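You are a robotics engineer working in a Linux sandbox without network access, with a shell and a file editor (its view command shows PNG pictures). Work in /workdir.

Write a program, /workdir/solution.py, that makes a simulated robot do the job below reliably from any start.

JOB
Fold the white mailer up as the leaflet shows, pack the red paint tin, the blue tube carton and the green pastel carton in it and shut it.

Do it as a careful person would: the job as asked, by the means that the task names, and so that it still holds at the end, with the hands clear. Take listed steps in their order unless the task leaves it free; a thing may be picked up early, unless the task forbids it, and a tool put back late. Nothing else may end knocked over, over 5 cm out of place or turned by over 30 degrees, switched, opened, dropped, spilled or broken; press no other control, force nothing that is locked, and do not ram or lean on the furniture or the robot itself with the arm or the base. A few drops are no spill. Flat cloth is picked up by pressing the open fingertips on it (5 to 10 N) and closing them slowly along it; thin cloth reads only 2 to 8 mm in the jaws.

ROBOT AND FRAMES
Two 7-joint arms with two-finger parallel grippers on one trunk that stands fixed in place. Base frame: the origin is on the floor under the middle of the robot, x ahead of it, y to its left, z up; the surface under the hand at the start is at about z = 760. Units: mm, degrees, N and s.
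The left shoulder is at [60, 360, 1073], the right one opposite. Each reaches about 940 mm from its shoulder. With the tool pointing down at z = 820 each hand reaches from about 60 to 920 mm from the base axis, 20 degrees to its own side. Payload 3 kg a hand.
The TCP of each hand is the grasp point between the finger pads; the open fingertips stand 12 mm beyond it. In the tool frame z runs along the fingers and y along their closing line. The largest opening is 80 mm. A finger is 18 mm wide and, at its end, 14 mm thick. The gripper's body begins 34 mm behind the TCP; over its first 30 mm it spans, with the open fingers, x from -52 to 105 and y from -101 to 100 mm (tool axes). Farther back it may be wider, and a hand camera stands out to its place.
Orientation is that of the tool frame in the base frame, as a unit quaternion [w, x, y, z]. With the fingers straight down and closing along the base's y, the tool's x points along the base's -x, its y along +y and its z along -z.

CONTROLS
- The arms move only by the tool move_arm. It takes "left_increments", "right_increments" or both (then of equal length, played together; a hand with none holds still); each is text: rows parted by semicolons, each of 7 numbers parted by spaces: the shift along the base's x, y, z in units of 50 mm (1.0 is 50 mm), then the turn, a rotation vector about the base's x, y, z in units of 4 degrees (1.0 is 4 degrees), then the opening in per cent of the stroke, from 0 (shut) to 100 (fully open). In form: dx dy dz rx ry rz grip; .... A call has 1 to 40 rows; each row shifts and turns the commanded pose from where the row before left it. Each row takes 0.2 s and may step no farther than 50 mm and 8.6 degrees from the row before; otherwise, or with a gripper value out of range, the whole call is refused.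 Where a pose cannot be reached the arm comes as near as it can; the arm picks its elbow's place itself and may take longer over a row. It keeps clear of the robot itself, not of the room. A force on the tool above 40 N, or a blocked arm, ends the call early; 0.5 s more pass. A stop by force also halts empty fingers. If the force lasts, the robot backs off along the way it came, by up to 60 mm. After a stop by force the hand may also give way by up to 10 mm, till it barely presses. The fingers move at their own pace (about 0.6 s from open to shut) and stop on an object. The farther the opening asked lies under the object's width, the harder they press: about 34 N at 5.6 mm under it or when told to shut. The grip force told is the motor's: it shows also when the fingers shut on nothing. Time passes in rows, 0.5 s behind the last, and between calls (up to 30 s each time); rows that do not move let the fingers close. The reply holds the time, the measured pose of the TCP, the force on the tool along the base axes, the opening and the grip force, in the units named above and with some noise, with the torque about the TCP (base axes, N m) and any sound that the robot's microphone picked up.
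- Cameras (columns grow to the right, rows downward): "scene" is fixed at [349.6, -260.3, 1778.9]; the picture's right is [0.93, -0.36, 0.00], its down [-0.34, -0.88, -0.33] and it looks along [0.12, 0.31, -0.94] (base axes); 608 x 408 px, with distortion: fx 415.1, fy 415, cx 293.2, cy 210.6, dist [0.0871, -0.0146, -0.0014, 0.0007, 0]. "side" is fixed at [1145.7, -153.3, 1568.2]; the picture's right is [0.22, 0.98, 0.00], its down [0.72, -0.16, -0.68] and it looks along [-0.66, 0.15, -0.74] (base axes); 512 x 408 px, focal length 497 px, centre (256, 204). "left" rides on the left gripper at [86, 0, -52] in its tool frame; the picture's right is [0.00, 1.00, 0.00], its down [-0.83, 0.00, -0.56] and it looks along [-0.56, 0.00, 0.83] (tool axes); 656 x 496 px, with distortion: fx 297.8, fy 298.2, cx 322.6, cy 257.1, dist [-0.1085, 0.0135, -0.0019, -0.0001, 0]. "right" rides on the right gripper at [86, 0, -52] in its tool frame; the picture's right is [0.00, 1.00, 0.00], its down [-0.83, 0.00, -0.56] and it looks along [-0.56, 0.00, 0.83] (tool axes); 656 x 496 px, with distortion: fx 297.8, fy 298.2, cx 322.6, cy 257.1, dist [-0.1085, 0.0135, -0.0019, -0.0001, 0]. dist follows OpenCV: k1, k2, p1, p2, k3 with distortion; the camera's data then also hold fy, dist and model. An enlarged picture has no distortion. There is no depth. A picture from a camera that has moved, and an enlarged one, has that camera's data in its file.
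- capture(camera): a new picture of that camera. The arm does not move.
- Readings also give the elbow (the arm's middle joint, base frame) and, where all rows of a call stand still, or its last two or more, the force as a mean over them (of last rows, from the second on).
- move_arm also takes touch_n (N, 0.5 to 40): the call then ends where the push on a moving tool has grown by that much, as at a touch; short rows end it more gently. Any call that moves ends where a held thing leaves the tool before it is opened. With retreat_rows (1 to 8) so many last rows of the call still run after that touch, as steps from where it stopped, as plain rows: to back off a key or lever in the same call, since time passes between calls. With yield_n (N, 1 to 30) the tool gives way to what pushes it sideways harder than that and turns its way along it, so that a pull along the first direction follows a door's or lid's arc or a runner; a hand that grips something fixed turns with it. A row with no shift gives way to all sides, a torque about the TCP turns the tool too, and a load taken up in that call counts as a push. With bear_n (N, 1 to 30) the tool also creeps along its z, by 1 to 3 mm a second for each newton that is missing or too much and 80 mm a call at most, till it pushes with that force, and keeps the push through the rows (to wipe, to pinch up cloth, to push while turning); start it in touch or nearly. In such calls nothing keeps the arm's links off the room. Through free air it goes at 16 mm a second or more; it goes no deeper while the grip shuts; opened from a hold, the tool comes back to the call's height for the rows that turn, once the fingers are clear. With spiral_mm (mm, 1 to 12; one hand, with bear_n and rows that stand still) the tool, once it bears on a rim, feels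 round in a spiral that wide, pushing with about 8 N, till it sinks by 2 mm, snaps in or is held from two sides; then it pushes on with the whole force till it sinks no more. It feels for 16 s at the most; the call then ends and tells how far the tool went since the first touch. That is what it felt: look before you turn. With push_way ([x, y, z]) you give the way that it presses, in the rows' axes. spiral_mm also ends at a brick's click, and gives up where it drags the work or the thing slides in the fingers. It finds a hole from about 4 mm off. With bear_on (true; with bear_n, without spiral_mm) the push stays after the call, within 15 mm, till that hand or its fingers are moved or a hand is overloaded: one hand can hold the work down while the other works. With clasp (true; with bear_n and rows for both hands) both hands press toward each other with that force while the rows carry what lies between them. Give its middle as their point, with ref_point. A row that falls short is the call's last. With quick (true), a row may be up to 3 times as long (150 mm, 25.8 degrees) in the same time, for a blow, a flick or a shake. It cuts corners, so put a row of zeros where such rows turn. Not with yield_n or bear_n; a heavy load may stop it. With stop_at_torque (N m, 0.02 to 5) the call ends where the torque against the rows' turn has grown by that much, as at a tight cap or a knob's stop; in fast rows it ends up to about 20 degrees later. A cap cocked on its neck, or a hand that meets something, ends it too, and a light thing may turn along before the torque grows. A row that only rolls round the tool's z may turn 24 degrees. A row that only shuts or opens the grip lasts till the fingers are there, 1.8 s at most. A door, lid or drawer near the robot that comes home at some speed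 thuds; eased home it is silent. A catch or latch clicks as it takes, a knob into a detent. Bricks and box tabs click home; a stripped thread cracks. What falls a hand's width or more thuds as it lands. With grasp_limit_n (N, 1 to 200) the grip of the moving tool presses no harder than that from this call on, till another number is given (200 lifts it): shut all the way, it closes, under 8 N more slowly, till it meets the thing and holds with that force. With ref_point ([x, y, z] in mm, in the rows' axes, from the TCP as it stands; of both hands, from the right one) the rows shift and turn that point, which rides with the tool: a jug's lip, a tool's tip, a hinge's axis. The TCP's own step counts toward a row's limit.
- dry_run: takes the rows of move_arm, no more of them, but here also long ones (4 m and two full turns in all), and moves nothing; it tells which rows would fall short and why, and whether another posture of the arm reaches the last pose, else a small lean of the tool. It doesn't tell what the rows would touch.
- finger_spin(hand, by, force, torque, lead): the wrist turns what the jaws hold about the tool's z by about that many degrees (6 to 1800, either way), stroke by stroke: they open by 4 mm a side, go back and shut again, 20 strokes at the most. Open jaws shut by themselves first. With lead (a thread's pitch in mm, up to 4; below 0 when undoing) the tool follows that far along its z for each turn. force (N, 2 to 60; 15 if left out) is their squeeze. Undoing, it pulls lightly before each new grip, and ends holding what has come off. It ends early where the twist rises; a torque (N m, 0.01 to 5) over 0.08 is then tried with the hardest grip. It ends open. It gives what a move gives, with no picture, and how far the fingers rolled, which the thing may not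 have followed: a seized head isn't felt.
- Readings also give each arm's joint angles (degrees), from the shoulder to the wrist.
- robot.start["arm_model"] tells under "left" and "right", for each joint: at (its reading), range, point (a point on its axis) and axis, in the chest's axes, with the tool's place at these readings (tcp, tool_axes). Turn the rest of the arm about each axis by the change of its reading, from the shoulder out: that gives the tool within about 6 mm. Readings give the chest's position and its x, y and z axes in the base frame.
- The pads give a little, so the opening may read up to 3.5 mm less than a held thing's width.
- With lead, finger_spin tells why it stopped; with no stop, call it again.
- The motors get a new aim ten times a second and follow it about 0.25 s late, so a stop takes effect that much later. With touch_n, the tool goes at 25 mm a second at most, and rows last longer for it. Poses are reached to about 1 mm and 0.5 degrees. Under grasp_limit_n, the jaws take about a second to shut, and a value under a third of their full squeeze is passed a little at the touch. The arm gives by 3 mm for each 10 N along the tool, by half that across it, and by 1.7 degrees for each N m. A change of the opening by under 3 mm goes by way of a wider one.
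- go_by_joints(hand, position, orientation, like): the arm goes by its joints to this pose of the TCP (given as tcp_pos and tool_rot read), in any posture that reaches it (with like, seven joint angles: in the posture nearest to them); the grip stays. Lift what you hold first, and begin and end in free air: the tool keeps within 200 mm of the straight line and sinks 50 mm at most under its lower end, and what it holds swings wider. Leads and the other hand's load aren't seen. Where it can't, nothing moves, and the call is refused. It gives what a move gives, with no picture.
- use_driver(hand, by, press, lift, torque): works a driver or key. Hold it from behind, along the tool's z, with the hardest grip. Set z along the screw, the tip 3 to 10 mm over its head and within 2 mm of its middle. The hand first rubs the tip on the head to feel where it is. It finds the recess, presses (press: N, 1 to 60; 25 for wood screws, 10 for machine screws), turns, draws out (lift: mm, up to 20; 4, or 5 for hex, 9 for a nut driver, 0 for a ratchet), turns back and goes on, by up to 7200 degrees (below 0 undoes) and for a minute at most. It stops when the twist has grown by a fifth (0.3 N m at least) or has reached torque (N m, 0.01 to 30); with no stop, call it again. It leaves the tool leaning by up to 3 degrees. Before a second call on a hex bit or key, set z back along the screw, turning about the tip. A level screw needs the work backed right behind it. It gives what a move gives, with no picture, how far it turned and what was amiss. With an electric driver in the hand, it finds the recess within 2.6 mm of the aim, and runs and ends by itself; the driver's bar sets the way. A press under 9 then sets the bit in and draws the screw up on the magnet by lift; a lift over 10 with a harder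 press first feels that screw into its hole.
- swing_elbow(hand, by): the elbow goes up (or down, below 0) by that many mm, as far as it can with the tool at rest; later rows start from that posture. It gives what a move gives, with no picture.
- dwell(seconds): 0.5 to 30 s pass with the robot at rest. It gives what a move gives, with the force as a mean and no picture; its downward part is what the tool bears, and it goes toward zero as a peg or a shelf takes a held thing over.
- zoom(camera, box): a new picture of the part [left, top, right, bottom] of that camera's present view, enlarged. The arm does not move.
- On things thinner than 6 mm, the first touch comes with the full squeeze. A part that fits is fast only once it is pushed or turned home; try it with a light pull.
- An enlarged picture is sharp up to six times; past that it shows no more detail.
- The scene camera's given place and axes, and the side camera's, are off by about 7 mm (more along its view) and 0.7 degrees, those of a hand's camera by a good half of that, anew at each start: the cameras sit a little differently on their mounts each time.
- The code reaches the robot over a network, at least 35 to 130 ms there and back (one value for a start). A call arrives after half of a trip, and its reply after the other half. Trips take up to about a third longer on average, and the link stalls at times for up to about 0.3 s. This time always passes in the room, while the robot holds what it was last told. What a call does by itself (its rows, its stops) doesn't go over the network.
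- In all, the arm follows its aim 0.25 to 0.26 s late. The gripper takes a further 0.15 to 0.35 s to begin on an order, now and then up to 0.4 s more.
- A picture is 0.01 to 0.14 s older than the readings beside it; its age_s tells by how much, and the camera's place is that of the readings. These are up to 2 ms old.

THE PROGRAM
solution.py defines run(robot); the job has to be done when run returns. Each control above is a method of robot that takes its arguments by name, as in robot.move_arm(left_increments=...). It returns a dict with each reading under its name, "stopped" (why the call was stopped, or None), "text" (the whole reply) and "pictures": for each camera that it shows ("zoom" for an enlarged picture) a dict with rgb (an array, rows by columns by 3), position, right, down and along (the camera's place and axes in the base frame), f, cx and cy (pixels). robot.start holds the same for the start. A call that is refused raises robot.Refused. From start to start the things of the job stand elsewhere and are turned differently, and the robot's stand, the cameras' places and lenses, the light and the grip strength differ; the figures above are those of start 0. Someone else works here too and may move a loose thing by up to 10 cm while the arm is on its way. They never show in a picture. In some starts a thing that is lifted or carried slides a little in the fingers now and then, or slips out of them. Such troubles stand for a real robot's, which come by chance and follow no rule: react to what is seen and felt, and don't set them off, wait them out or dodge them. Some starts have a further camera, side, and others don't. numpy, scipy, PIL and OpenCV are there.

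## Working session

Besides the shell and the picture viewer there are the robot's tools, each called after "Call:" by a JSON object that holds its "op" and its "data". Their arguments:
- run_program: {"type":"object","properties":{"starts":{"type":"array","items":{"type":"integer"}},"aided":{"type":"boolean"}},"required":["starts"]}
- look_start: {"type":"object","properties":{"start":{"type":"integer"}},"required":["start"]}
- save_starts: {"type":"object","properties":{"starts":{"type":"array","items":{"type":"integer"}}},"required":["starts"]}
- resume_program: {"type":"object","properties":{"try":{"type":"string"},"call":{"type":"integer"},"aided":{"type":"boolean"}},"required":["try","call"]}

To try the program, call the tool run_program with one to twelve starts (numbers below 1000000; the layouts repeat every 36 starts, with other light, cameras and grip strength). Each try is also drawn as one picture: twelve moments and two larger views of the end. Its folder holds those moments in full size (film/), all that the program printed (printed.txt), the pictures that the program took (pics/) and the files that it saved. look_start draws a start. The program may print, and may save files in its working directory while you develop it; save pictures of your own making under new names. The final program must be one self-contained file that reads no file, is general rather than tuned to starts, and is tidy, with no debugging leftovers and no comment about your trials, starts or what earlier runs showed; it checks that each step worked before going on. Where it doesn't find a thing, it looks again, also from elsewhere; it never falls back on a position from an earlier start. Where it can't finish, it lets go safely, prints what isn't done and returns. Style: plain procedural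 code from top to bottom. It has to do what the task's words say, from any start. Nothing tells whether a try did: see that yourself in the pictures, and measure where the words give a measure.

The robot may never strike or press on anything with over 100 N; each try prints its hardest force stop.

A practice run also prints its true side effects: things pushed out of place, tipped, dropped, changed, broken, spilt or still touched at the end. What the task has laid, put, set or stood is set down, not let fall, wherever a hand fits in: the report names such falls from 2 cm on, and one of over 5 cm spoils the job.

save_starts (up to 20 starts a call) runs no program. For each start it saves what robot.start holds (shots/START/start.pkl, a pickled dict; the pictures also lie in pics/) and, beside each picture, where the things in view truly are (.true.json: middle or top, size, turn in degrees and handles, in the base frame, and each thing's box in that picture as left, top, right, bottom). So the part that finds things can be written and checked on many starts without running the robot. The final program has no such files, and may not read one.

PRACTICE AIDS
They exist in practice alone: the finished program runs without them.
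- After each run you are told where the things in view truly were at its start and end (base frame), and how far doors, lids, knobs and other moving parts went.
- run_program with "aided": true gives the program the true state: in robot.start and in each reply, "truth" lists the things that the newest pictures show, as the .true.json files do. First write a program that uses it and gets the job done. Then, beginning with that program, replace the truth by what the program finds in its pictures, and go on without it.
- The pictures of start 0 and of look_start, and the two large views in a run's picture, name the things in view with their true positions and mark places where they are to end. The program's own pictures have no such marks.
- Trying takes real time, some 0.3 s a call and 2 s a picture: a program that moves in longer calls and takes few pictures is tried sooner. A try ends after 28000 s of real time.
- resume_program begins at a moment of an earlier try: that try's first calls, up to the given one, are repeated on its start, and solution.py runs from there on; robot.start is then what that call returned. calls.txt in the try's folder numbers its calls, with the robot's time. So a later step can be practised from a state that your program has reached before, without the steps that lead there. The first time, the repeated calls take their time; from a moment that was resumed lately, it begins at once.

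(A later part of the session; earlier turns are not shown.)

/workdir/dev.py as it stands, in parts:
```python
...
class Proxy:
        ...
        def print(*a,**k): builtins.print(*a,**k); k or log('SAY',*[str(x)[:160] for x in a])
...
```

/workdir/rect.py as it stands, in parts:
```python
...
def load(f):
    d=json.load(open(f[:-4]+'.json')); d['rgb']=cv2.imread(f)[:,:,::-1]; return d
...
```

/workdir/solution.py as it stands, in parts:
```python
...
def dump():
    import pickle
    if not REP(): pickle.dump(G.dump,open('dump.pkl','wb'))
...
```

```bash
cd /workdir; cat p3.py
```

```text
# ---------------------------------------------------------------- bringing the blank into place

# Pairs of spots on the flat blank at which the two hands can press.
PRESS_SPOTS = [((-180, 0), (180, 0)), ((-180, -25), (100, 175)), ((-110, -82), (100, 175)), ((-55, -85), (40, 245)),
               ((-30, -85), (-30, 245)), ((180, -25), (-100, 175)), ((110, -82), (-100, 175)), ((55, -85), (-40, 245))]


def slide(goal, turn):
    """Press on the flat blank with both hands, side by side, and carry its middle to the goal while turning it."""
    middle, axes = V(0, 55, 0), mailer_axes()
    start, halfway = place(G.box) + axes @ middle, rz(turn / 2) @ axes
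    def abreast(pair):
        line = halfway @ (V(*pair[0], 0) - (*pair[1], 0))
        return abs(line[1]) / np.linalg.norm(line)
    pair = [V(*spot, 0) - middle for spot in max(PRESS_SPOTS, key=abreast)]
    spots = dict(zip((1, -1), sorted(pair, key=lambda spot: (halfway @ spot)[1])))
    def at(s, k, z): return start + (goal - start) * k + rz(turn * k) @ axes @ spots[s] + V(0, 0, 12 + z), DOWN, 0
    both({s: [at(s, 0, 110)] for s in HAND})
    both({s: [at(s, 0, 9)] for s in HAND})
    push = dict(bear_n=6, push_way=[0, 0, -1])
    both({s: [STAY] * 7 for s in HAND}, **push)
    n = 2 + int((np.linalg.norm(goal - start) + 3.3 * abs(turn)) / 4)
    for part in np.array_split(np.arange(1, n + 1), 1 + n // 39):
        both({s: [at(s, k / n, G.aim[s][0][2] - TABLE - 12) for k in part] for s in HAND}, **push)
    both({s: [shift(s, (0, 0, 110))] for s in HAND})
    x, y, _ = goal - rz(turn) @ axes @ middle
    G.box.update(x=x, y=y, yaw=G.box['yaw'] + turn)


def slide_toward_edge():
    turn = wrap(-90 - G.box['yaw'])
    slides = max(1, np.ceil(abs(turn) / 62))
    slide(V(G.edge + (137 if slides == 1 else 185), 0, TABLE), turn / slides)


def at_edge():
    """Whether the blank lies square, with its front wall jutting out over the table's edge."""
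    return abs(wrap(G.box['yaw'] + 90)) < 4 and abs(G.box['x'] - G.edge - 82) < 8 and abs(G.box['y']) < 60


def check_pinch(s, what):
    if not 1.3 < width(s) < 5:
        raise Mishap('the fingers have missed the ' + what)


def carry(x, y, yaw):
    """Pinch the front wall and slide the mailer to this place."""
    def at(z, grip): return pose(-1, (40, -59, z), 90, tx=6, grip=grip)
    move(-1, at(100, 40), at(36, 40), at(36, 0), STAY)
    check_pinch(-1, 'front wall')
    start = V(G.box['x'], G.box['y'], yaw + wrap(G.box['yaw'] - yaw))
    change, path = V(x, y, yaw) - start, []
    for k in np.linspace(0, 1, 3 + int((np.linalg.norm(change[:2]) + 4 * abs(change[2])) / 18)):
        G.box.update(zip(('x', 'y', 'yaw'), start + k * change))
        path.append(at(37, 0))
    move(-1, *path, at(36, 0), at(36, 30), STAY, at(100, 30))


def lies_at(x, y, yaw):
    return np.hypot(G.box['x'] - x, G.box['y'] - y) < 20 and abs(wrap(G.box['yaw'] - yaw)) < 6


# ---------------------------------------------------------------- folding
# Card springs back by some two fifths, so each fold is taken well past square and held there for a while.

def front_wall():
    """Push against the jutting edge of the front wall, so that it rises with the finger, and fold it over."""
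    def at(y, z, lean, up=0): return pose(-1, (58, y, z), 180, tx=lean, at=(0, 9, up), grip=0)
    both({1: [pose(1, (110, 25, 130), 110, grip=80), pose(1, (88, 25, 60), 180), pose(1, (88, 25, 8), 180)],
          -1: [pose(-1, (130, -100, 140), 110, grip=0), at(-122, 70, 12), at(-122, 1, 12, 13)]})
    press(1, 22)
    if G.box['front'] < 20:
        push = dict(bear_n=7, push_way=list(way(-1, (0, 1, 0))))
        move(-1, *[STAY] * 7, **push)
        move(-1, *[shift(-1, (0, 58.5 * (1 - cos(a)), 58.5 * sin(a))) for a in np.linspace(0, 40, 12)[1:]], step=4, **push)
    else:
        move(-1, at(-104, 16, 12, 13), at(-94, 30, 14), step=9)
    arc = [at(-83, 42, 15), at(-69, 44, 18), at(-53, 43, 18), at(-39, 36, 18), at(-27, 30, 18), at(-21, 25, 18)]
    move(-1, *arc, *[STAY] * 18, step=9)
    move(-1, at(-33, 38, 18), at(-55, 47, 18), at(-80, 40, 18), at(-95, 45, 18), at(-95, 90, 10), step=20)
    move(1, shift(1, (0, 0, 90)))
    G.box['front'] = 78


def meet_edge(s, d):
    """Lower the fingers to the table and move them along d till they push against the card's edge."""
    move(s, shift(s, (0, 0, -16)), step=4, touch_n=2)
    push = dict(bear_n=4, push_way=list(way(s, d)))
    for k in range(5):
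        before = reading(s, 'tcp_pos')
        move(s, *[shift(s, (0, 0, .3 * (k == 0)))] * 5, **push)
        if -force(s) @ way(s, d) > 2.2 and (reading(s, 'tcp_pos') - before) @ way(s, d) < 1.5:
            return push
    raise Mishap("the finger has missed the card's edge")


def back_wall():
    """Lift the far edge with one finger, get the other finger under it, and fold the back wall over by the lid."""
    def at(p, spin, lean, roll, finger, up=0): return pose(1, p, spin, -lean, roll, rz(spin) @ (29.5 * finger, -9, up), 30)
    move(-1, pose(-1, (190, -8, 110), 90, ty=15, at=(9, 0, 0), grip=46), pose(-1, (177, -8, 8), 90, ty=15, at=(9, 0, 0)))
    press(-1, 20)
    move(1, at((-42, 278, 90), 5, 0, 0, -1), at((-42, 278, 8), 5, 0, 0, -1))
    push = meet_edge(1, (0, -1, 0))
    p = finger_point(1, rz(5) @ (-29.5, -9, 0))
    move(1, at(p + (0, -1, 23), 5, 0, 20, -1), at(p + (0, -1.5, 25), 0, 18, 20, -1), at(p + (0, -1.5, 27), -2, 18, 20, -1), turn=3, **push)
    x, y, _ = finger_point(1, rz(-2) @ (29.5, -9, 18))
    rim = [at((x, 54 + (y - 54) * cos(a), 1.5 + (y - 54) * sin(a)), spin, lean, roll, 1, up) for a, spin, lean, roll, up in (
        (9, -2, 22, 14, 17), (13, -2, 25, 6, 16), (20, 0, 27, 0, 15), (28, 2, 28, 0, 15), (36, 2, 28, 0, 15), (45, 2, 25, 0, 15),
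        (52, 2, 20, 0, 15))]
    move(1, *rim, step=10, turn=4)
    arc = [pose(1, (x, 54 + r * cos(a), 1.5 + r * sin(a)), spin, lean, min(18, a - 55), (14.5, -9, 0), 0) for a, r, lean, spin in (
        (57, 204, -18, 0), (62, 202, -15, 0), (70, 201, -8, 0), (80, 200, 0, 0), (90, 200, 0, 5), (100, 198, -3, 10),
        (110, 195, -8, 15), (120, 190, -14, 20), (130, 182, -20, 20), (140, 165, -25, 20), (146, 130, -28, 20), (150, 85, -28, 20))]
    move(1, *arc, *[STAY] * 45, step=18)
    move(1, *arc[-2:1:-1], pose(1, (x, 160, 200), ty=15), pose(1, (120, 160, 240)), pose(1, (240, 120, 220)), step=30)
    home(1)
    move(-1, shift(-1, (10, 0, 100)))
    G.box.update(back=80, lid=7)


def hold_front(s, x, lean, y):
    """Pinch the front wall, set it upright and hold the mailer down by it."""
    def at(z, grip, out=0, y=y): return pose(s, (x + out * sin(lean), y, z), 90, tx=-54 - y, ty=lean, grip=grip)
    move(s, at(140, 30, 105, -70), at(85, 30, 50), at(38, 30), at(38, 0), STAY, at(38, 0, y=-54.5))
    check_pinch(s, 'front wall')
    press(s, 12)
    G.box['front'] = 89


def let_go(s):
    p, R, _ = G.aim[s]
    move(s, opening(30), STAY, (p - 35 * R[:, 2], None, None), (p - 70 * R[:, 2] + way(s, (0, -60, 0)), None, None),
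         pose(s, (200, -110, 150), 90, grip=30))


def back_ear(s):
    """Reach behind the ear from under the wing, and sweep it in."""
    def at(a, r, spin, lean, out, grip, off=1.5):
        p = V(85, 57 + max(0, a - 110) * .2, 34) + r * V(cos(a), -sin(a), 0) + off * V(sin(a), cos(a), 0)
        return pose(s, p, spin, lean * cos(spin), lean * sin(spin) + out, rz(spin) @ V(grip / 2, 9, 0), grip)
    p, R, _ = at(0, 34, 90, 25, 0, 80, 30)
    move(s, *[(p + way(s, d), R, 80) for d in ((70, 0, 70), (30, 0, 5), (0, 0, 0))])
    arc = [at(0, 34, 90, 25, 0, 80), at(20, 34, 75, 25, 0, 80), at(40, 33, 55, 25, 0, 66), at(60, 32, 35, 22, 0, 52),
           at(80, 31, 12, 16, 9, 40), at(100, 30, 0, 14, 16, 36), at(120, 30, 0, 14, 17, 36), at(140, 31, 0, 15, 17, 36),
           at(162, 32, 0, 16, 17, 36)]
    move(s, *arc, *[STAY] * 20, step=8, turn=7)
    move(s, *arc[-2:4:-1], at(75, 33, 0, 14, 14, 50), step=14)
    move(s, shift(s, (10, -12, 60)), step=25)
    G.box['back ear', s] = 90


def front_ear(s):
    def at(a, r=38, off=1.5):
        p = V(85, -57, 24) + r * V(cos(a), sin(a), 0) + off * V(sin(a), -cos(a), 0)
        return pose(s, p, ty=12, at=(-14.5, 9 if a <= 90 else -9, 0), grip=0)
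    p, R, _ = at(0, 32, 16)
    move(s, (p + V(0, 0, 70), R, 0), (p, R, 0))
    arc = [at(0, 32), at(20, 36), at(40), at(60, 42), at(85, 44), at(100, 28), at(120, 34), at(140), at(154)]
    move(s, *arc, *[STAY] * 20, step=8)
    move(s, *arc[-2:4:-1], at(70, 30), step=14)
    move(s, shift(s, (22, -10, 80)), step=25)
    G.box['front ear', s] = 90


def ears(s):
    hold_front(-s, 57, 28, -59)
    back_ear(s)
    front_ear(s)
    home(s)
    let_go(-s)


def stand_back_wall(s):
    """Push the sagging back wall upright again, so that its ears lie low enough for the side wall to roll over them."""
    def at(y, z, x=25): return pose(s, (x, y, z), ty=15, at=(0, -9, 0), grip=0)
    move(s, at(135, 205, 200), at(135, 196), at(80, 203), at(33, 202), *[STAY] * 8, at(110, 203), at(110, 203, 200), step=25)
    G.box['back'] = 86


def astride(s, grip, z, x=90.5):
    """The jaws astride a side wall, with the outer one at x."""
    return pose(s, (x - grip / 2, -8, z), grip=grip)


def raise_side(s):
    """Lift the side's edge as for the back wall, stand the outer wall up, and roll the inner wall over it."""
    def at(p, spin, lean, roll, finger, up=0): return pose(s, p, 90 + spin, roll, lean, rz(spin) @ (-9, 29.5 * finger, up), 30)
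    def rim(a, lean, roll, up): return at((88 + (x - 88) * cos(a), y, 1.5 + (x - 88) * sin(a)), -2, lean, roll, -1, up)
    def up(a, r, roll, lean): return pose(s, (89.7 + r * cos(a), y, 1.5 + r * sin(a)), 90, roll, lean, (-9, -14.5, 0), 0)
    def over(a, spin, grip, y=-10, roll=0):
        p = V(88.2 - 46 * sin(a), y, 60.6 + 46 * cos(a)) + 1.5 * V(cos(a), 0, sin(a))
        return pose(s, p, spin, roll, 10, (-(grip / 2 + 14.5) * cos(spin) - 9 * sin(spin), 0, 0), grip)
    move(s, at((220, 29, 80), 5, 0, 0, 1), at((220, 29, 8), 5, 0, 0, 1))
    push = meet_edge(s, (-1, 0, 0))
    p = finger_point(s, rz(5) @ (-9, 29.5, 0), 90)
    move(s, at(p + (-1, 0, 20), 5, 0, 18, 1), at(p + (-2, 0, 23), 0, 16, 18, 1), at(p + (-2.5, 0, 25), -2, 16, 18, 1), turn=3, **push)
    x, y, _ = finger_point(s, rz(-2) @ (-9, -29.5, 17), 90)
    move(s, rim(13, 22, 14, 17), rim(16, 27, 9, 16), rim(21, 34, 4, 16), rim(29, 40, 0, 17), rim(40, 40, 0, 18), step=8, turn=4)
    move(s, up(48, 106, 5, 36), up(58, 106, 10, 27), up(68, 107, 18, 19), up(80, 107, 18, 14),
         over(0, 90, 0, y + 14, 18), over(25, 90, 0, y + 14, 18), over(35, 45, 0, -14, 10), over(40, 0, 0), step=10)
    move(s, over(45, 0, 48), over(65, 0, 48), astride(s, 48, 70), astride(s, 48, 50), astride(s, 48, 38), step=8)


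def lock_side(s):
    """Squeeze the side wall together, then push it down with a light grip till its two tabs click into their slots."""
    G.clicks = 0
    move(s, astride(s, 36, 30), STAY, step=6)
    for push in (18, 22, 26):
        move(s, astride(s, 24, 27), STAY, astride(s, 16, 27), STAY, astride(s, 0, 27, 85.2), STAY, STAY, step=6, grasp_limit_n=200)
        if not 7 < width(s) < 12:
            break
        move(s, *[STAY] * 14, bear_n=push, push_way=[0, 0, -1], grasp_limit_n=10)
        if G.clicks:
            move(s, opening(14), STAY)
            move(s, *[STAY] * 8, bear_n=16, push_way=[0, 0, -1])
            break
    move(s, opening(30), STAY, shift(s, (0, 0, 70)), shift(s, (60, -50, 100)), grasp_limit_n=200)
    return G.clicks > 0


def side_wall(s):
    hold_front(-s, 50, 28, -55)
    if G.box['back'] < 83:
        stand_back_wall(s)
    raise_side(s)
    G.locked[s] = lock_side(s)
    G.box.update({('outer', s): 90, ('top', s): 88, ('inner', s): 92})
    home(s)
    let_go(-s)


def wing(s):
    """Take the lid's wing between the open jaws and fold it onto the lid."""
    def at(x, y, z, grip=38): return pose(s, (x, y + grip / 2, z), 90, ty=68, at=(-9, 0, 0), grip=grip)
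    hold_front(-s, 10, 13, -54.5)
    arc = [at(110, 82, 105), at(110, 68, 105), at(109, 54, 105), at(103, 41, 106), at(92, 31, 108), at(78, 25, 111),
           at(62, 23, 114), at(47, 24, 116, 34), at(44, 32, 116, 24), at(44, 36, 116, 20)]
    move(s, pose(s, (220, 100, 150), 90, ty=35, grip=38), at(150, 85, 115), arc[0])
    move(s, *arc[1:], *[STAY] * 25, step=7)
    move(s, *arc[-2:4:-1], at(110, 25, 115), at(160, 25, 130), pose(s, (220, 25, 160), 90, ty=30), step=20)
    G.box['wing', s] = 89
    home(s)
    let_go(-s)


def tuck_flap():
    """Pinch the flap and fold it, while bending the lid far back, so that it stays clear of the packing."""
    def at(back, fold, grip=0, r=30):
        p = V(25, 54, 60.5) + 104.5 * V(0, sin(back), cos(back)) + r * V(0, sin(back - fold), cos(back - fold))
        return pose(1, p + V(max(0, r - 30) * .4, 0, 0), 90, fold - back, 20, grip=grip)
    hold_front(-1, 10, 13, -54.5)
    move(1, pose(1, (170, 50, 270), 90, ty=20, grip=40), at(-2, 0, 40, 75), at(-2, 0, 40), at(-2, 0), STAY)
    check_pinch(1, 'tuck flap')
    arc = [at(10, 12), at(22, 28), at(35, 45), at(48, 62), at(62, 77), at(76, 90), at(90, 100), at(104, 108)]
    move(1, *arc, *[STAY] * 15, at(90, 96), at(74, 80), at(57, 62), step=12, turn=5)
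    move(1, at(57, 62, 30), STAY, at(57, 62, 30, 90), pose(1, (170, 60, 220), 90, ty=20))
    G.box.update(back=90, lid=-55, flap=58)
    home(1)
    let_go(-1)


def shut():
    """Push the lid over, steer its flap in behind the front wall between the open jaws, and press it home."""
    def on_lid(a, r, off, x): return V(x, 58, 60.5) + r * V(0, -sin(a), cos(a)) + off * V(0, cos(a), sin(a))
    def behind(a, r, off, pitch=0, x=60): return beside(1, on_lid(a, r, off, x), pitch, grip=0)
    def at(a, r, pitch=0): return beside(1, on_lid(a, r, 1.5, 57), pitch, (9, 24, 0), 48)
    def fold(a, flap, depth):
        """One jaw on the lid at angle a, the other that deep down the flap, which it holds at that angle."""
        slant = np.degrees(np.arcsin(depth * sin(flap) / 46.5))
        return at(a, 104.5 + depth * cos(flap) - 46.5 * cos(slant), a - 90 + slant)
    lie_down(-1)
    move(-1, *[beside(-1, (x, -8, z), at=(9, 0, 0), grip=50) for x, z in ((130, 90), (85.5, 70))])
    press(-1, 18)
    lie_down(1)
    move(1, behind(-60, 88, 40, x=130), behind(-60, 88, 40))
    move(1, behind(-50, 86, 22), behind(-30, 84, 21), behind(0, 84, 17), behind(20, 84, 18), behind(34, 84, 18, -20),
         behind(46, 72, 10.5, -44, 55), step=12)
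    move(1, opening(48), STAY, at(46, 88, -40), fold(46, 45, 41), step=8)
    for stage in ((46, 60, 42), (46, 74, 40), (46, 86, 37), (46, 100, 35), (48, 110, 34), (56, 110, 32), (64, 106, 28), (72, 100, 21)):
        move(1, fold(*stage), STAY, step=6, turn=4)
    move(1, at(73, 60), at(77, 82), at(88, 86), step=6, turn=4)
    move(1, *[STAY] * 20, bear_n=10, push_way=[0, 0, -1])
    for s in HAND:
        move(s, shift(s, (0, 0, 12)), shift(s, (10, 0, 40)), beside(s, (210, 20, 170)), step=15)
    G.box.update(lid=90, flap=90)


# ---------------------------------------------------------------- the job

def achieve(what, step, done, unsure=(), tries=3):
    """Do the step and look at what came of it, until it is done."""
    for _ in range(tries):
        if done():
            return
        try:
            step()
            home(1, -1)
        except Mishap as trouble:
            print('Trying to %s: %s' % (what, trouble))
            back_off()
        look(*unsure)
    if not done():
        raise Unfinished('could not ' + what)


def bring_to(x, y, yaw):
    achieve('slide the mailer into place', lambda: carry(x, y, yaw), lambda: lies_at(x, y, yaw))


def fold_up():
    achieve('bring the blank to the edge', slide_toward_edge, at_edge, tries=7)
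    achieve('fold the front wall', front_wall, lambda: G.box['front'] > 60, ['front'])
    bring_to(G.edge + 82, -30, -100 - (G.edge - 320) / 4)    # turned so that the far edge is within reach
    achieve('fold the back wall', back_wall, lambda: G.box['back'] > 55, ['back'])
    bring_to(min(590, G.edge + 220), 0, -90)
    for s in (1, -1):
        achieve('fold the ears in', lambda: ears(s), lambda: min(G.box['front ear', s], G.box['back ear', s]) > 60)
    for s in (-1, 1):
        achieve('roll the side wall in', lambda: side_wall(s), lambda: G.locked[s] and G.box['outer', s] > 75, [('outer', s)])
    for s in (-1, 1):
        achieve("fold the lid's wing", lambda: wing(s), lambda: G.box['wing', s] > 70, [('wing', s)])
    achieve('fold the tuck flap', tuck_flap, lambda: G.box['lid'] < -35 and G.box['flap'] > 30, ['lid', 'flap'])


def pack_all():
    G.level = 3
    for name, (_, _, high) in ITEMS.items():
        for _ in range(4):
            try:
                pack(name)
            except Mishap as trouble:
                print('Packing the %s: %s' % (name, trouble))
                back_off()
            if in_box(1 if G.aim[1][0][1] + G.aim[-1][0][1] > 0 else -1, name):
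                break
            look_for(name)
        else:
            raise Unfinished('could not pack the ' + name)
        G.level += high
        home(1, -1)
        look()


def run(robot):
    G.robot, G.reply, G.aim, G.clicks = robot, robot.start, {}, 0
    G.white, G.locked = {s: V(.06, .02) for s in HAND}, {s: False for s in HAND}
    for s in HAND:
        take_aim_from_readings(s, min(80, width(s)))
    stages = [('find the things', survey), ('make room', clear_room), ('fold the mailer up', fold_up), ('pack it', pack_all),
              ('shut it', lambda: achieve('shut the lid', shut, lambda: G.box['lid'] > 82, ['lid']))]
    for k, (_, stage) in enumerate(stages):
        try:
            stage()
        except (Unfinished, Mishap, robot.Refused) as trouble:
            back_off()
            return print('Stopped: %s. Not done: %s.' % (trouble, ', '.join(name for name, _ in stages[k:])))
    print('The mailer is folded, packed and shut.')
```

```bash
cd /workdir; cat dev.py; echo ------; cat mk.sh; echo ------; cat rr.py; echo ------; cat chk.py; echo -----; cat wr; echo -----; cat vt.py; echo ----; cat lg; nproc; free -g
```

```text
# ---- dev wrapper: records calls, logs vision against the truth, may override
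import sys,pickle,time
np.set_printoptions(precision=1, suppress=True, linewidth=160)
D=SimpleNamespace(n=0,dump=[],true={},when={},looks=[],caps=0,extra=False,override=True,rep=False,verbose=False,stop=None,last={})
NAMES={'front wall':'front','back wall':'back','lid':'lid','tuck flap':'flap'}
for _w,_s in (('left',-1),('right',1)):
    for _a,_b in (('front ear','front ear'),('back ear','back ear'),('lid wing','wing'),('outer wall','outer'),('wall top','top'),('inner wall','inner')): NAMES[_w+' '+_a]=(_b,_s)
SHORT={v:(''.join(w[0] for w in k.split()) if ' ' in k else k) for k,v in NAMES.items()}
def log(*a):
    if D.rep: print(*a)
    else:
        with open('log.txt','a') as f: print(*a,file=f)
def fm(v,d=0): return '('+' '.join('%.*f'%(d,x) for x in v)+')'
def note(r):
    for t in r.get('truth',[]): D.true[t['name']]=t; D.when[t['name']]=D.n
def true_box(since=0):
    b={}; m=D.true.get('white mailer')
    if m and D.when['white mailer']>=since: b=dict(x=m['centre'][0],y=m['centre'][1],yaw=m['yaw'])
    for k,v in NAMES.items():
        if D.when.get('white mailer '+k,-1)>=since: b[v]=D.true['white mailer '+k]['now']
    return b
def true_item(name,level=0):
    t=D.true.get(name); return t and dict(name=name,x=t['centre'][0],y=t['centre'][1],yaw=t['yaw'],level=level)
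def caller():
    f=sys._getframe(2); o=[]
    while f and len(o)<2:
        if f.f_code.co_name not in('both','move','call','<lambda>','take_view','view_from','take_posture','achieve','look','<listcomp>'): o.append(f.f_code.co_name)
        f=f.f_back
    return o[0]
def save(): 
    if not D.rep: pickle.dump(D.dump,open('dump.pkl','wb')); pickle.dump(D.looks,open('looks.pkl','wb'))
class Proxy:
    def __init__(s,robot): s.r=robot; s.start=robot.start; s.Refused=robot.Refused; D.rep=type(robot).__module__=='rep'; note(robot.start)
    def __getattr__(s,name):
        def call(**kw):
            r=getattr(s.r,name)(**kw); D.n+=1; note(r); D.caps+=name=='capture'; tag=caller()
            hands=[h for h in HAND if HAND[h]+'_increments' in kw or kw.get('hand')==HAND[h]]; has=getattr(G,'box',None)
            D.dump.append(dict({k:v for k,v in r.items() if k!='pictures'},n=D.n,tag=tag,c=place(G.box) if has else V(0,0,760),R=mailer_axes() if has else np.eye(3),cmd=dict(G.aim),hands=hands,kw={k:v for k,v in kw.items() if 'incr' not in k}))
            e=[l[-150:] for l in r['text'].split('\n') if 'reach' in l.lower()]
            if r['stopped'] and ('touch_n' not in kw or tag!='meet_edge'): e.append('STOP '+r['stopped'][:90])
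            if D.rep: e+=['%s:%.0f'%kv for kv in s.r.touch.items() if kv[1]>.3 and (not ('pad' in kv[0] and (kv[1]<12 or '>fw' in kv[0])) or ':' in kv[0].split('>')[1])]; s.r.touch={}
            if D.verbose and has:
                A=true_box(D.n); ch={SHORT[k]:a for k,a in A.items() if k in SHORT and abs(a-D.last.get(SHORT[k],0))>1.9}; D.last.update(ch)
                for h in hands:
                    R=Rot.from_quat(np.roll(r[HAND[h]+'_tool_rot'],-1)).as_matrix()
                    e.insert(0,'%s%s F%s w%.1f'%(HAND[h][0],fm(mailer_axes().T@(r[HAND[h]+'_tcp_pos']+12*R[:,2]-place(G.box))*(h,1,1),1),fm(mailer_axes().T@r[HAND[h]+'_wrist_force']*(h,1,1),1),r[HAND[h]+'_gripper_width']))
                e.insert(0,' '.join('%s=%.0f'%kv for kv in ch.items())+' |')
            if e: log('#%d %s'%(D.n,tag),*e,r.get('heard',''))
            return r
        return call
_fit_mailer,_fit_item,_look,_run=fit_mailer,fit_item,look,run
def record(kind,views,state,args,res,tb):
    D.looks.append(dict(kind=kind,n=D.n,caps=[v.cap for v in views],gaps=[v.gap for v in views],state=dict(state),args=args,res=res and dict(res),truth=tb,mount=dict(G.mount),edge=G.edge,white=dict(G.white)))
_take_view=take_view
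def take_view(s):
    if D.rep: return None
    v=_take_view(s); v.cap=D.caps-1; v.gap=width(s); v.n=D.n; return v
def fit_mailer(views,state,reach,turn,unsure=()):
    if D.rep: b={**state,**{k:v for k,v in true_box().items() if k in('x','y','yaw','front','back','lid','flap',*unsure)}}; b['x']+=D.err[0]; b['y']+=D.err[1]; b['yaw']+=D.err[2]; log('STATE',' '.join('%s=%.0f'%(SHORT[k],a) for k,a in true_box().items() if k in SHORT and abs(a)>1)); return b
    t=time.time(); res=_fit_mailer(views,state,reach,turn,unsure); tb=true_box(views[0].n-1); t=time.time()-t; more=[]
    if D.extra and len(views)==2:
        middle=place(G.box)+mailer_axes()@V(0,0 if G.box['back'] else 55,0)
        for ahead,spin in D.extra: more+=view_from(min(middle[0]+ahead,640),middle[1],150,spin)
        tb=true_box(views[0].n-1)
    record('mailer',views+more,state,(reach,turn,unsure),res,tb)
    o='L%d t%.0f q%.2f'%(D.n,G.reply['t'],G.quality)
    if res and 'x' in tb: e=V(res['x']-tb['x'],res['y']-tb['y'],wrap(res['yaw']-tb['yaw'])); o+=' e'+fm(e,1)
    elif res: o+=fm([res['x'],res['y'],res['yaw']])
    keys=[k for k in SHORT if (k in unsure or k in tb and abs(tb[k]-(res or state)[k])>7) or not tb and k in('back','lid','flap') and state['back']]
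    log(o,' '.join('%s=%s/%s'%(SHORT[k],'%.0f'%(res or state)[k],'%.0f'%tb[k] if k in tb else '?') for k in keys))
    if D.override and 'x' in tb:
        if not res or np.abs(e).max()>3.5: log('OVERRIDE pose'); res={**state,**tb}
        for k in unsure:
            if abs(res[k]-tb.get(k,state[k]))>12: log('OVERRIDE',k); res[k]=tb.get(k,state[k])
    save(); return res
def fit_item(views,state,reach):
    if D.rep: return true_item(state['name'],state['level'])
    res=_fit_item(views,state,reach); t=true_item(state['name'],state['level']); fresh=t and D.when[state['name']]>=views[0].n-1
    record('item',views,state,(reach,),res,t if fresh else None)
    e=V(res['x']-t['x'],res['y']-t['y'],wrap(res['yaw']-t['yaw'],180)) if res and fresh else None
    if not res or e is not None and np.abs(e).max()>2.9 or G.quality<.65: log('I%d %s q%.2f'%(D.n,state['name'][:3],G.quality),'none' if e is None else fm(e,1))
    if D.override and fresh and (not res or np.abs(e).max()>6): log('OVERRIDE item'); return t
    return res
def run(robot):
    global print
    if not D.__dict__.get('err'): D.err=(0,0,0)
    if type(robot).__module__!='rep':
        import builtins
        def print(*a,**k): builtins.print(*a,**k); k or log('SAY',*[str(x)[:160] for x in a])
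    try: (D.__dict__.get('main') or _run)(Proxy(robot))
    finally: save()
------
#!/bin/bash
cat p0.py p1.py p2.py p3.py dev.py "$@" > solution.py
------
"""stages on the replica"""
import sys,pickle,os; sys.path.insert(0,'/workdir/rep')
import rep
for _f in ['p0.py','p1.py','p2.py','p3.py','dev.py']: exec(compile(open('/workdir/'+_f).read(),_f,'exec'))
D.err=(0,0,0)
def calibrate(views): return True
def table_edge(views): return D.edge
def view_from(x, y, apart, spin, height=340):
    both({s: [(V(x, y - s * apart, TABLE + height), rz(s * spin) @ DOWN, 80), STAY, STAY] for s in HAND}); return []
def start(name=None,edge=370,**kw):
    R=rep.Robot(edge=edge,mat=1,**kw); D.edge=edge; D.R=R; D.n=0
    if name: sn,g=pickle.load(open('/workdir/rep/%s.pkl'%name,'rb')); R.restore(sn); R.ncall=0; R.start=R.reply(None); G.__dict__.update(g); G.robot=Proxy(R); G.reply=R.start
    return R
def snap(name): pickle.dump((D.R.snap(),{k:v for k,v in G.__dict__.items() if k not in('robot','reply')}),open('/workdir/rep/%s.pkl'%name,'wb'))
def keep(): pickle.dump((D.R.film,place(G.box),mailer_axes()),open('v/film.pkl','wb'))
------
exec(open('rr.py').read())
a=[float(x) for x in sys.argv[1:]]
_achieve=achieve
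def achieve(what,*r,**k):
    D.k=D.__dict__.get('k',0)+1; log('==',D.k,what); snap('A%d_%d'%(a[0],D.k)); _achieve(what,*r,**k)
R=start(edge=a[0],c=a[1:3],yaw=a[3],items=((560,300,30),(560,-330,0),(560,-520,0))); run(R); keep()
-----
#!/bin/bash
python3 - "$1" <<'F'
import sys,re
seen={}
for l in open(sys.argv[1]):
    if l[0]!='#':
        if not l.startswith('STATE') or len(sys.argv)>2: print(l.rstrip()[:170])
        else: last=l
        continue
    w=l.split()
    if 'STOP' in l: print(' '.join(w[:6]))
    for x in w:
        m=re.match(r'([wlr]:\w*>[\w:-]+):(\d+)$',x)
        if m:
            k,v=m[1],int(m[2])
            if 'near' in k and v<28 or 'j6' in k and v<12 or re.search('pad|fin|palm',k) and v<30: continue
            seen[w[1]+' '+k]=max(v,seen.get(w[1]+' '+k,0))
print(last.rstrip()); print('; '.join('%s:%d'%kv for kv in seen.items()))
F
-----
import glob,json,pickle,time,sys
for f in ['core.py','dev.py']+sorted(glob.glob('vis?.py')): exec(compile(open(f).read(),f,'exec'))
def loadpic(f):
    d=json.load(open(f[:-4]+'.json')); d['rgb']=cv2.imread(f)[:,:,::-1].copy(); return d
def views_of(run):
    out=[]
    for f in sorted(glob.glob('runs/%s/pics/*.png'%run)):
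        n,c=f.split('/')[-1][:-4].split('_')
        if c in('left','right') and int(n): v=prepare(1 if c=='right' else -1,loadpic(f)); v.n=int(n); out.append(v)
    return out
def start_truth(k):
    T={}
    for f in glob.glob('shots/%d/**/*.true.json'%(k%36),recursive=True):
        d=json.load(open(f)); d=d if isinstance(d,list) else d.get('things',d.get('truth'))
        for t in d: T[t['name']]=t
    return T
def rgb(a): return np.clip((np.exp(a)-6)*1.5,0,255).astype(np.uint8)[...,::-1].copy()
def sheet(ims,cols,scale=1):
    ims=[cv2.resize(i if i.ndim==3 else cv2.cvtColor(i,cv2.COLOR_GRAY2BGR),None,fx=scale,fy=scale,interpolation=cv2.INTER_AREA) for i in ims]
    h,w=max(i.shape[0] for i in ims),max(i.shape[1] for i in ims)
    ims=[np.pad(i,((0,h-i.shape[0]),(0,w-i.shape[1]),(0,0))) for i in ims]; ims+=[ims[0]*0]*(-len(ims)%cols)
    cv2.imwrite('v/o.png',np.vstack([np.hstack(ims[i:i+cols]) for i in range(0,len(ims),cols)]))
----
#!/bin/bash
# lg [n]  : STATE / STOP / notes of the n newest runs
for d in $(ls -d /workdir/runs/* | sort | tail -${1:-1}); do echo "== ${d##*/}"; cat $(find $d -name log.txt) | awk '!/^#/||(/STOP|reach|[Ss]ound|click/&&!/STOP touch/)' | sed 's/(the readings.*//; s/; the commanded.*//; s/the force on the tool passed its limit at//' | cut -c1-${2:-170} | head -${3:-14}; cat $d/printed.txt | tail -5; done
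2
               total        used        free      shared  buff/cache   available
Mem:               3           0           3           0           0           3
Swap:              0           0           0
```

```bash
cd /workdir; ls bak old rep; grep -n "def shut" -A45 old/st*.py bak/* 2>/dev/null | head -120; cat dv.py; cat dw.py
```

```text
bak:
core.py
dev.py
e10.py
st0.py
st1.py
st2.py
st3.py

old:
core.py
dev.py
e1.py
e10.py
e11.py
e2.py
e3.py
e4.py
e5.py
e6.py
e7.py
e8.py
e9.py
st0.py
st1.py
st2.py
st3.py
u1.py
u2.py
u3.py
u4.py
u5.py
u6.py
u7.py
u8.py
vis0.py
vis1.py

rep:
A370_1.pkl
A370_10.pkl
A370_11.pkl
A370_12.pkl
A370_13.pkl
A370_2.pkl
A370_3.pkl
A370_4.pkl
A370_5.pkl
A370_6.pkl
A370_7.pkl
A370_8.pkl
A370_9.pkl
B.pkl
B315.pkl
B365.pkl
B465.pkl
E.pkl
E1.pkl
E365.pkl
F.pkl
L315.pkl
L365.pkl
L465.pkl
P365.pkl
S1.pkl
S315.pkl
S365.pkl
S465.pkl
arm.py
path315.pkl
path316.pkl
path365.pkl
path465.pkl
path466.pkl
rep.py
old/st3.py:48:def shut():
old/st3.py-49-    s = 1; tag('shut'); mframe()
old/st3.py-50-    def top(x, z): return beside(-s, (x, -8, z), at=(9, 0, 0), grip=50)
old/st3.py-51-    lie_down(-s); move(-s, top(130, 90), top(85.5, 70)); press(-s, 18)
old/st3.py-52-    def lid(a, r, off, x): return V(x, 58, 60.5) + r * V(0, -sin(a), cos(a)) + off * V(0, cos(a), sin(a))
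old/st3.py-53-    def behind(a, r, off, pitch=0, x=60): return beside(s, lid(a, r, off, x), pitch, grip=0)
old/st3.py-54-    def at(a, r, pitch=0): return beside(s, lid(a, r, 1.5, 57), pitch, (9, 24, 0), 48)
old/st3.py-55-    def fold(a, flap, depth):
old/st3.py-56-        back = depth * -cos(flap) + np.sqrt(46.5 ** 2 - (depth * sin(flap)) ** 2)
old/st3.py-57-        return at(a, 104.5 - back, a - 90 + np.degrees(np.arcsin(depth * sin(flap) / 46.5)))
old/st3.py-58-    lie_down(s); move(s, behind(-60, 88, 40, x=130), behind(-60, 88, 40))
old/st3.py-59-    move(s, *[behind(*k) for k in ((-50, 86, 22), (-30, 84, 21), (0, 84, 17), (20, 84, 18), (34, 84, 18, -20), (46, 72, 10.5, -44, 55))], step=12)
old/st3.py-60-    move(s, (None, None, 48), STAY, at(46, 88, -40), fold(46, 45, 41), step=8); tag('fold')
old/st3.py-61-    for k in ((46, 60, 42), (46, 74, 40), (46, 86, 37), (46, 100, 35), (48, 110, 34), (56, 110, 32), (64, 106, 28), (72, 100, 21)): move(s, fold(*k), STAY, step=6, turn=4)
old/st3.py-62-    tag('in')
old/st3.py-63-    move(s, at(73, 60), at(77, 82), at(88, 86), step=6, turn=4)
old/st3.py-64-    move(s, *[STAY] * 15, bear_n=10, push_way=[0, 0, -1]); state()
old/st3.py-65-    move(s, shift(s, (0, 0, 10)), shift(s, (10, 0, 40)), beside(s, (210, 20, 170)), step=10); state()
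old/st3.py-66-    move(-s, shift(-s, (15, 0, 10)), beside(-s, (210, 20, 170))); state(); home(s); home(-s)
--
bak/st3.py:49:def shut():
bak/st3.py-50-    s = 1; tag('shut'); mframe()
bak/st3.py-51-    def top(x, z): return beside(-s, (x, -8, z), at=(9, 0, 0), grip=50)
bak/st3.py-52-    lie_down(-s); move(-s, top(130, 90), top(85.5, 70)); press(-s, 18)
bak/st3.py-53-    def lid(a, r, off, x): return V(x, 58, 60.5) + r * V(0, -sin(a), cos(a)) + off * V(0, cos(a), sin(a))
bak/st3.py-54-    def behind(a, r, off, pitch=0, x=60): return beside(s, lid(a, r, off, x), pitch, grip=0)
bak/st3.py-55-    def at(a, r, pitch=0): return beside(s, lid(a, r, 1.5, 57), pitch, (9, 24, 0), 48)
bak/st3.py-56-    def fold(a, flap, depth):
bak/st3.py-57-        back = depth * -cos(flap) + np.sqrt(46.5 ** 2 - (depth * sin(flap)) ** 2)
bak/st3.py-58-        return at(a, 104.5 - back, a - 90 + np.degrees(np.arcsin(depth * sin(flap) / 46.5)))
bak/st3.py-59-    lie_down(s); move(s, behind(-60, 88, 40, x=130), behind(-60, 88, 40))
bak/st3.py-60-    move(s, *[behind(*k) for k in ((-50, 86, 22), (-30, 84, 21), (0, 84, 17), (20, 84, 18), (34, 84, 18, -20), (46, 72, 10.5, -44, 55))], step=12)
bak/st3.py-61-    move(s, (None, None, 48), STAY, at(46, 88, -40), fold(46, 45, 41), step=8); tag('fold')
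bak/st3.py-62-    for k in ((46, 60, 42), (46, 74, 40), (46, 86, 37), (46, 100, 35), (48, 110, 34), (56, 110, 32), (64, 106, 28), (72, 100, 21)): move(s, fold(*k), STAY, step=6, turn=4)
bak/st3.py-63-    tag('in')
bak/st3.py-64-    move(s, at(73, 60), at(77, 82), at(88, 86), step=6, turn=4)
bak/st3.py-65-    move(s, *[STAY] * 15, bear_n=10, push_way=[0, 0, -1]); state()
bak/st3.py-66-    move(s, shift(s, (0, 0, 10)), shift(s, (10, 0, 40)), beside(s, (210, 20, 170)), step=10); state()
bak/st3.py-67-    move(-s, shift(-s, (15, 0, 10)), beside(-s, (210, 20, 170))); state(); home(s); home(-s)
# dv.py run_start a b keys [p]   : angles (and poses with p) from dump
import sys,glob,pickle,numpy as np
from scipy.spatial.transform import Rotation as Rot
D=pickle.load(open(sorted(glob.glob('runs/%s/**/dump.pkl'%sys.argv[1],recursive=True))[-1],'rb'))
a,b=int(sys.argv[2]),int(sys.argv[3]); keys=sys.argv[4].split(','); P=len(sys.argv)>5
def sh(k): k=k.replace('white mailer ',''); return ''.join(w[0] for w in k.split()) if ' ' in k else k
f=lambda v:'('+' '.join('%.0f'%x for x in v).replace('-0','0')+')'
for d in D:
    if not a<=d['n']<=b: continue
    T={sh(t['name']):t for t in d.get('truth',[])}; o='%d%s:'%(d['n'],d['tag'])
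    for k in keys:
        t=T.get(k)
        o+=' -' if t is None else ' %.0f'%t['now'] if 'now' in t else ' '+f(d['R'].T@(t['centre']-d['c']))+'%.0f/%.0f'%((t['yaw']-np.degrees(np.arctan2(d['R'][1,0],d['R'][0,0]))+180)%360-180,t.get('tilt',0))
    if P:
        for s in d['hands']:
            h='right' if s==1 else 'left'; q=d[h+'_tool_rot']; R=Rot.from_quat([*q[1:],q[0]]).as_matrix()
            o+=' %s%s F%s w%.1f'%(h[0],f(d['R'].T@(d[h+'_tcp_pos']+12*R[:,2]-d['c'])*(s,1,1)),f(d['R'].T@d[h+'_wrist_force']*(s,1,1)),d[h+'_gripper_width'])
        if d['stopped']: o+=' STOP'+('' if 'touch_n' in d['kw'] else d['stopped'][9:75])
    print(o,end='\n' if P else ' | ')
# dw.py run a b : precise tip pose, force, torque (mirrored mailer frame)
import sys,glob,pickle,numpy as np
from scipy.spatial.transform import Rotation as Rot
D=pickle.load(open(sorted(glob.glob('runs/%s/**/dump.pkl'%sys.argv[1],recursive=True))[-1],'rb'))
f=lambda v,d=1:'('+' '.join('%.*f'%(d,x) for x in v)+')'
for d in D:
    if int(sys.argv[2])<=d['n']<=int(sys.argv[3]):
        m=[t for t in d['truth'] if t['name']=='white mailer']
        for s in d['hands']:
            h='right' if s==1 else 'left'; q=d[h+'_tool_rot']; R=Rot.from_quat([*q[1:],q[0]]).as_matrix(); M=np.array([s,1,1.])
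            print(d['n'],h[0],f(d['R'].T@(d[h+'_tcp_pos']+12*R[:,2]-d['c'])*M),'F'+f(d['R'].T@d[h+'_wrist_force']*M),'T'+f(d['R'].T@d[h+'_torque']*M*s*1000,0),'err'+f(np.degrees(d['R'].T@Rot.from_matrix(R@d['cmd'][s][1].T).as_rotvec())*M*s),f(d['R'].T@(m[0]['centre']-d['c'])) if m else '')
```

```bash
cd /workdir; python3 - <<'E'
import pickle,glob
D=pickle.load(open(sorted(glob.glob('runs/032_start0/**/dump.pkl',recursive=True))[-1],'rb'))
print([(d['n'],d['tag']) for d in D if d['tag'] in('shut',)][:1], len(D))
E
N=$(python3 - <<'E'
import pickle,glob
D=pickle.load(open(sorted(glob.glob('runs/032_start0/**/dump.pkl',recursive=True))[-1],'rb'))
print([d['n'] for d in D if d['tag']=='shut'][0])
E
); python3 dv.py 032_start0 $N 999 bw,lid,tf,llw,rlw,fw p; wc rep/rep.py; grep -n "def \|^class" rep/rep.py
```

```text
[(80, 'shut')] 97
80shut: - - - 89 89 - l(210 20 170) F(0 1 0) w49.4
81: 90 -55 - 89 - 89 l(83 -10 77) F(1 1 0) w49.4
82: 90 -55 - 89 - 89 l(84 -10 71) F(0 0 0) w49.4
83: 90 -55 - 89 - 89 l(82 -9 71) F(1 -2 18) w49.5
84: 90 -55 - 89 89 89 r(210 20 171) F(0 2 -1) w45.1
85: 90 -55 58 89 89 89 r(60 155 69) F(1 1 0) w0.1
86: - 44 58 89 89 - r(55 14 117) F(1 0 2) w0.1
87: - 44 58 89 89 89 r(54 -34 139) F(1 0 2) w47.8
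88fold: - 44 68 89 89 - r(55 -35 133) F(1 0 1) w47.8
89: - 44 82 89 89 - r(54 -31 126) F(1 -1 1) w47.8
90: - 43 95 89 89 - r(54 -23 120) F(-1 -2 2) w48.3
91: - 44 110 89 89 - r(55 -14 113) F(-1 -3 2) w48.3
92: - 46 119 89 89 - r(54 -9 107) F(-1 -3 1) w48.3
93: - 52 118 89 89 - r(54 -14 100) F(0 -2 4) w48.4
94: - - 116 89 89 - r(54 -18 93) F(0 1 4) w48.9
95: - - - 89 89 - r(54 -22 86) F(0 -1 6) w48.8
96in: - - - 89 89 - r(55 -32 86) F(-1 -1 1) w47.4 STOPn row 7 (right hand): the held thing left the tool; the commanded 
97: - - - 89 89 - r(56 -31 69) F(1 -1 8) w47.7
98: 91 90 90 89 89 89 r(210 19 169) F(0 0 1) w47.6
99: - - - 89 89 - l(214 19 164) F(-1 0 0) w49.2
100: - 90 - 89 89 - r(252 -53 188) F(-1 0 0) w47.6
101: - - - 89 89 - l(248 -53 188) F(0 -1 1) w49.2
  254  1120 18516 rep/rep.py
6:def rect(x0,x1,y0,y1): return [(x0,y0),(x1,y0),(x1,y1),(x0,y1)]
7:def mir(ps,sx=1,sy=1): return [[(x*sx,y*sy) for x,y in p] for p in ps]
27:def f(v): return ' '.join('%.6f'%x for x in np.ravel(v))
28:def build(mu_f=.48,mu_c=.45,mu_t=.3,rev=-120,edge=471,mat=0):
30:    def mesh(v):
32:    def box(name,lo,hi,extra=''):
36:    def panel(n):
50:    def hand(h):
74:def short(n): return ''.join(w[0] for w in n.split()) if ' ' in n else n
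75:class Refused(Exception): pass
77:class Robot:
79:    def __init__(s,c=(560,0),yaw=-90,items=((560,380,0),(560,-330,0),(560,-420,0)),**kw):
83:        def put(b,p,q):
95:    def snap(s): return copy.deepcopy((s.d.qpos.copy(),s.d.time,s.H,s.mx,s.rest,s.ncall))
96:    def restore(s,st):
98:    def crease(s):
109:    def tick(s):
127:    def contacts(s):
135:    def note(s):
137:    def frame(s):
141:            def warn(k,v): s.touch[k]=max(s.touch.get(k,0),v)
148:    def wait(s,t):
153:    def go_by_joints(s,hand,position,orientation,like):
159:    def dwell(s,seconds): s.ncall+=1; s.wait(seconds); return s.reply(None)
160:    def move_arm(s,left_increments=None,right_increments=None,touch_n=None,bear_n=None,push_way=None,bear_on=False,grasp_limit_n=None,quick=False):
193:    def reply(s,stopped):
205:    def faces(s):
221:    def draw(s,qpos,az,el,centre,scale=1.,size=(400,330),hide=()):
243:    def sheet(s,frames,views,centre,cols=4,out='/workdir/v/o.png',**kw):
```

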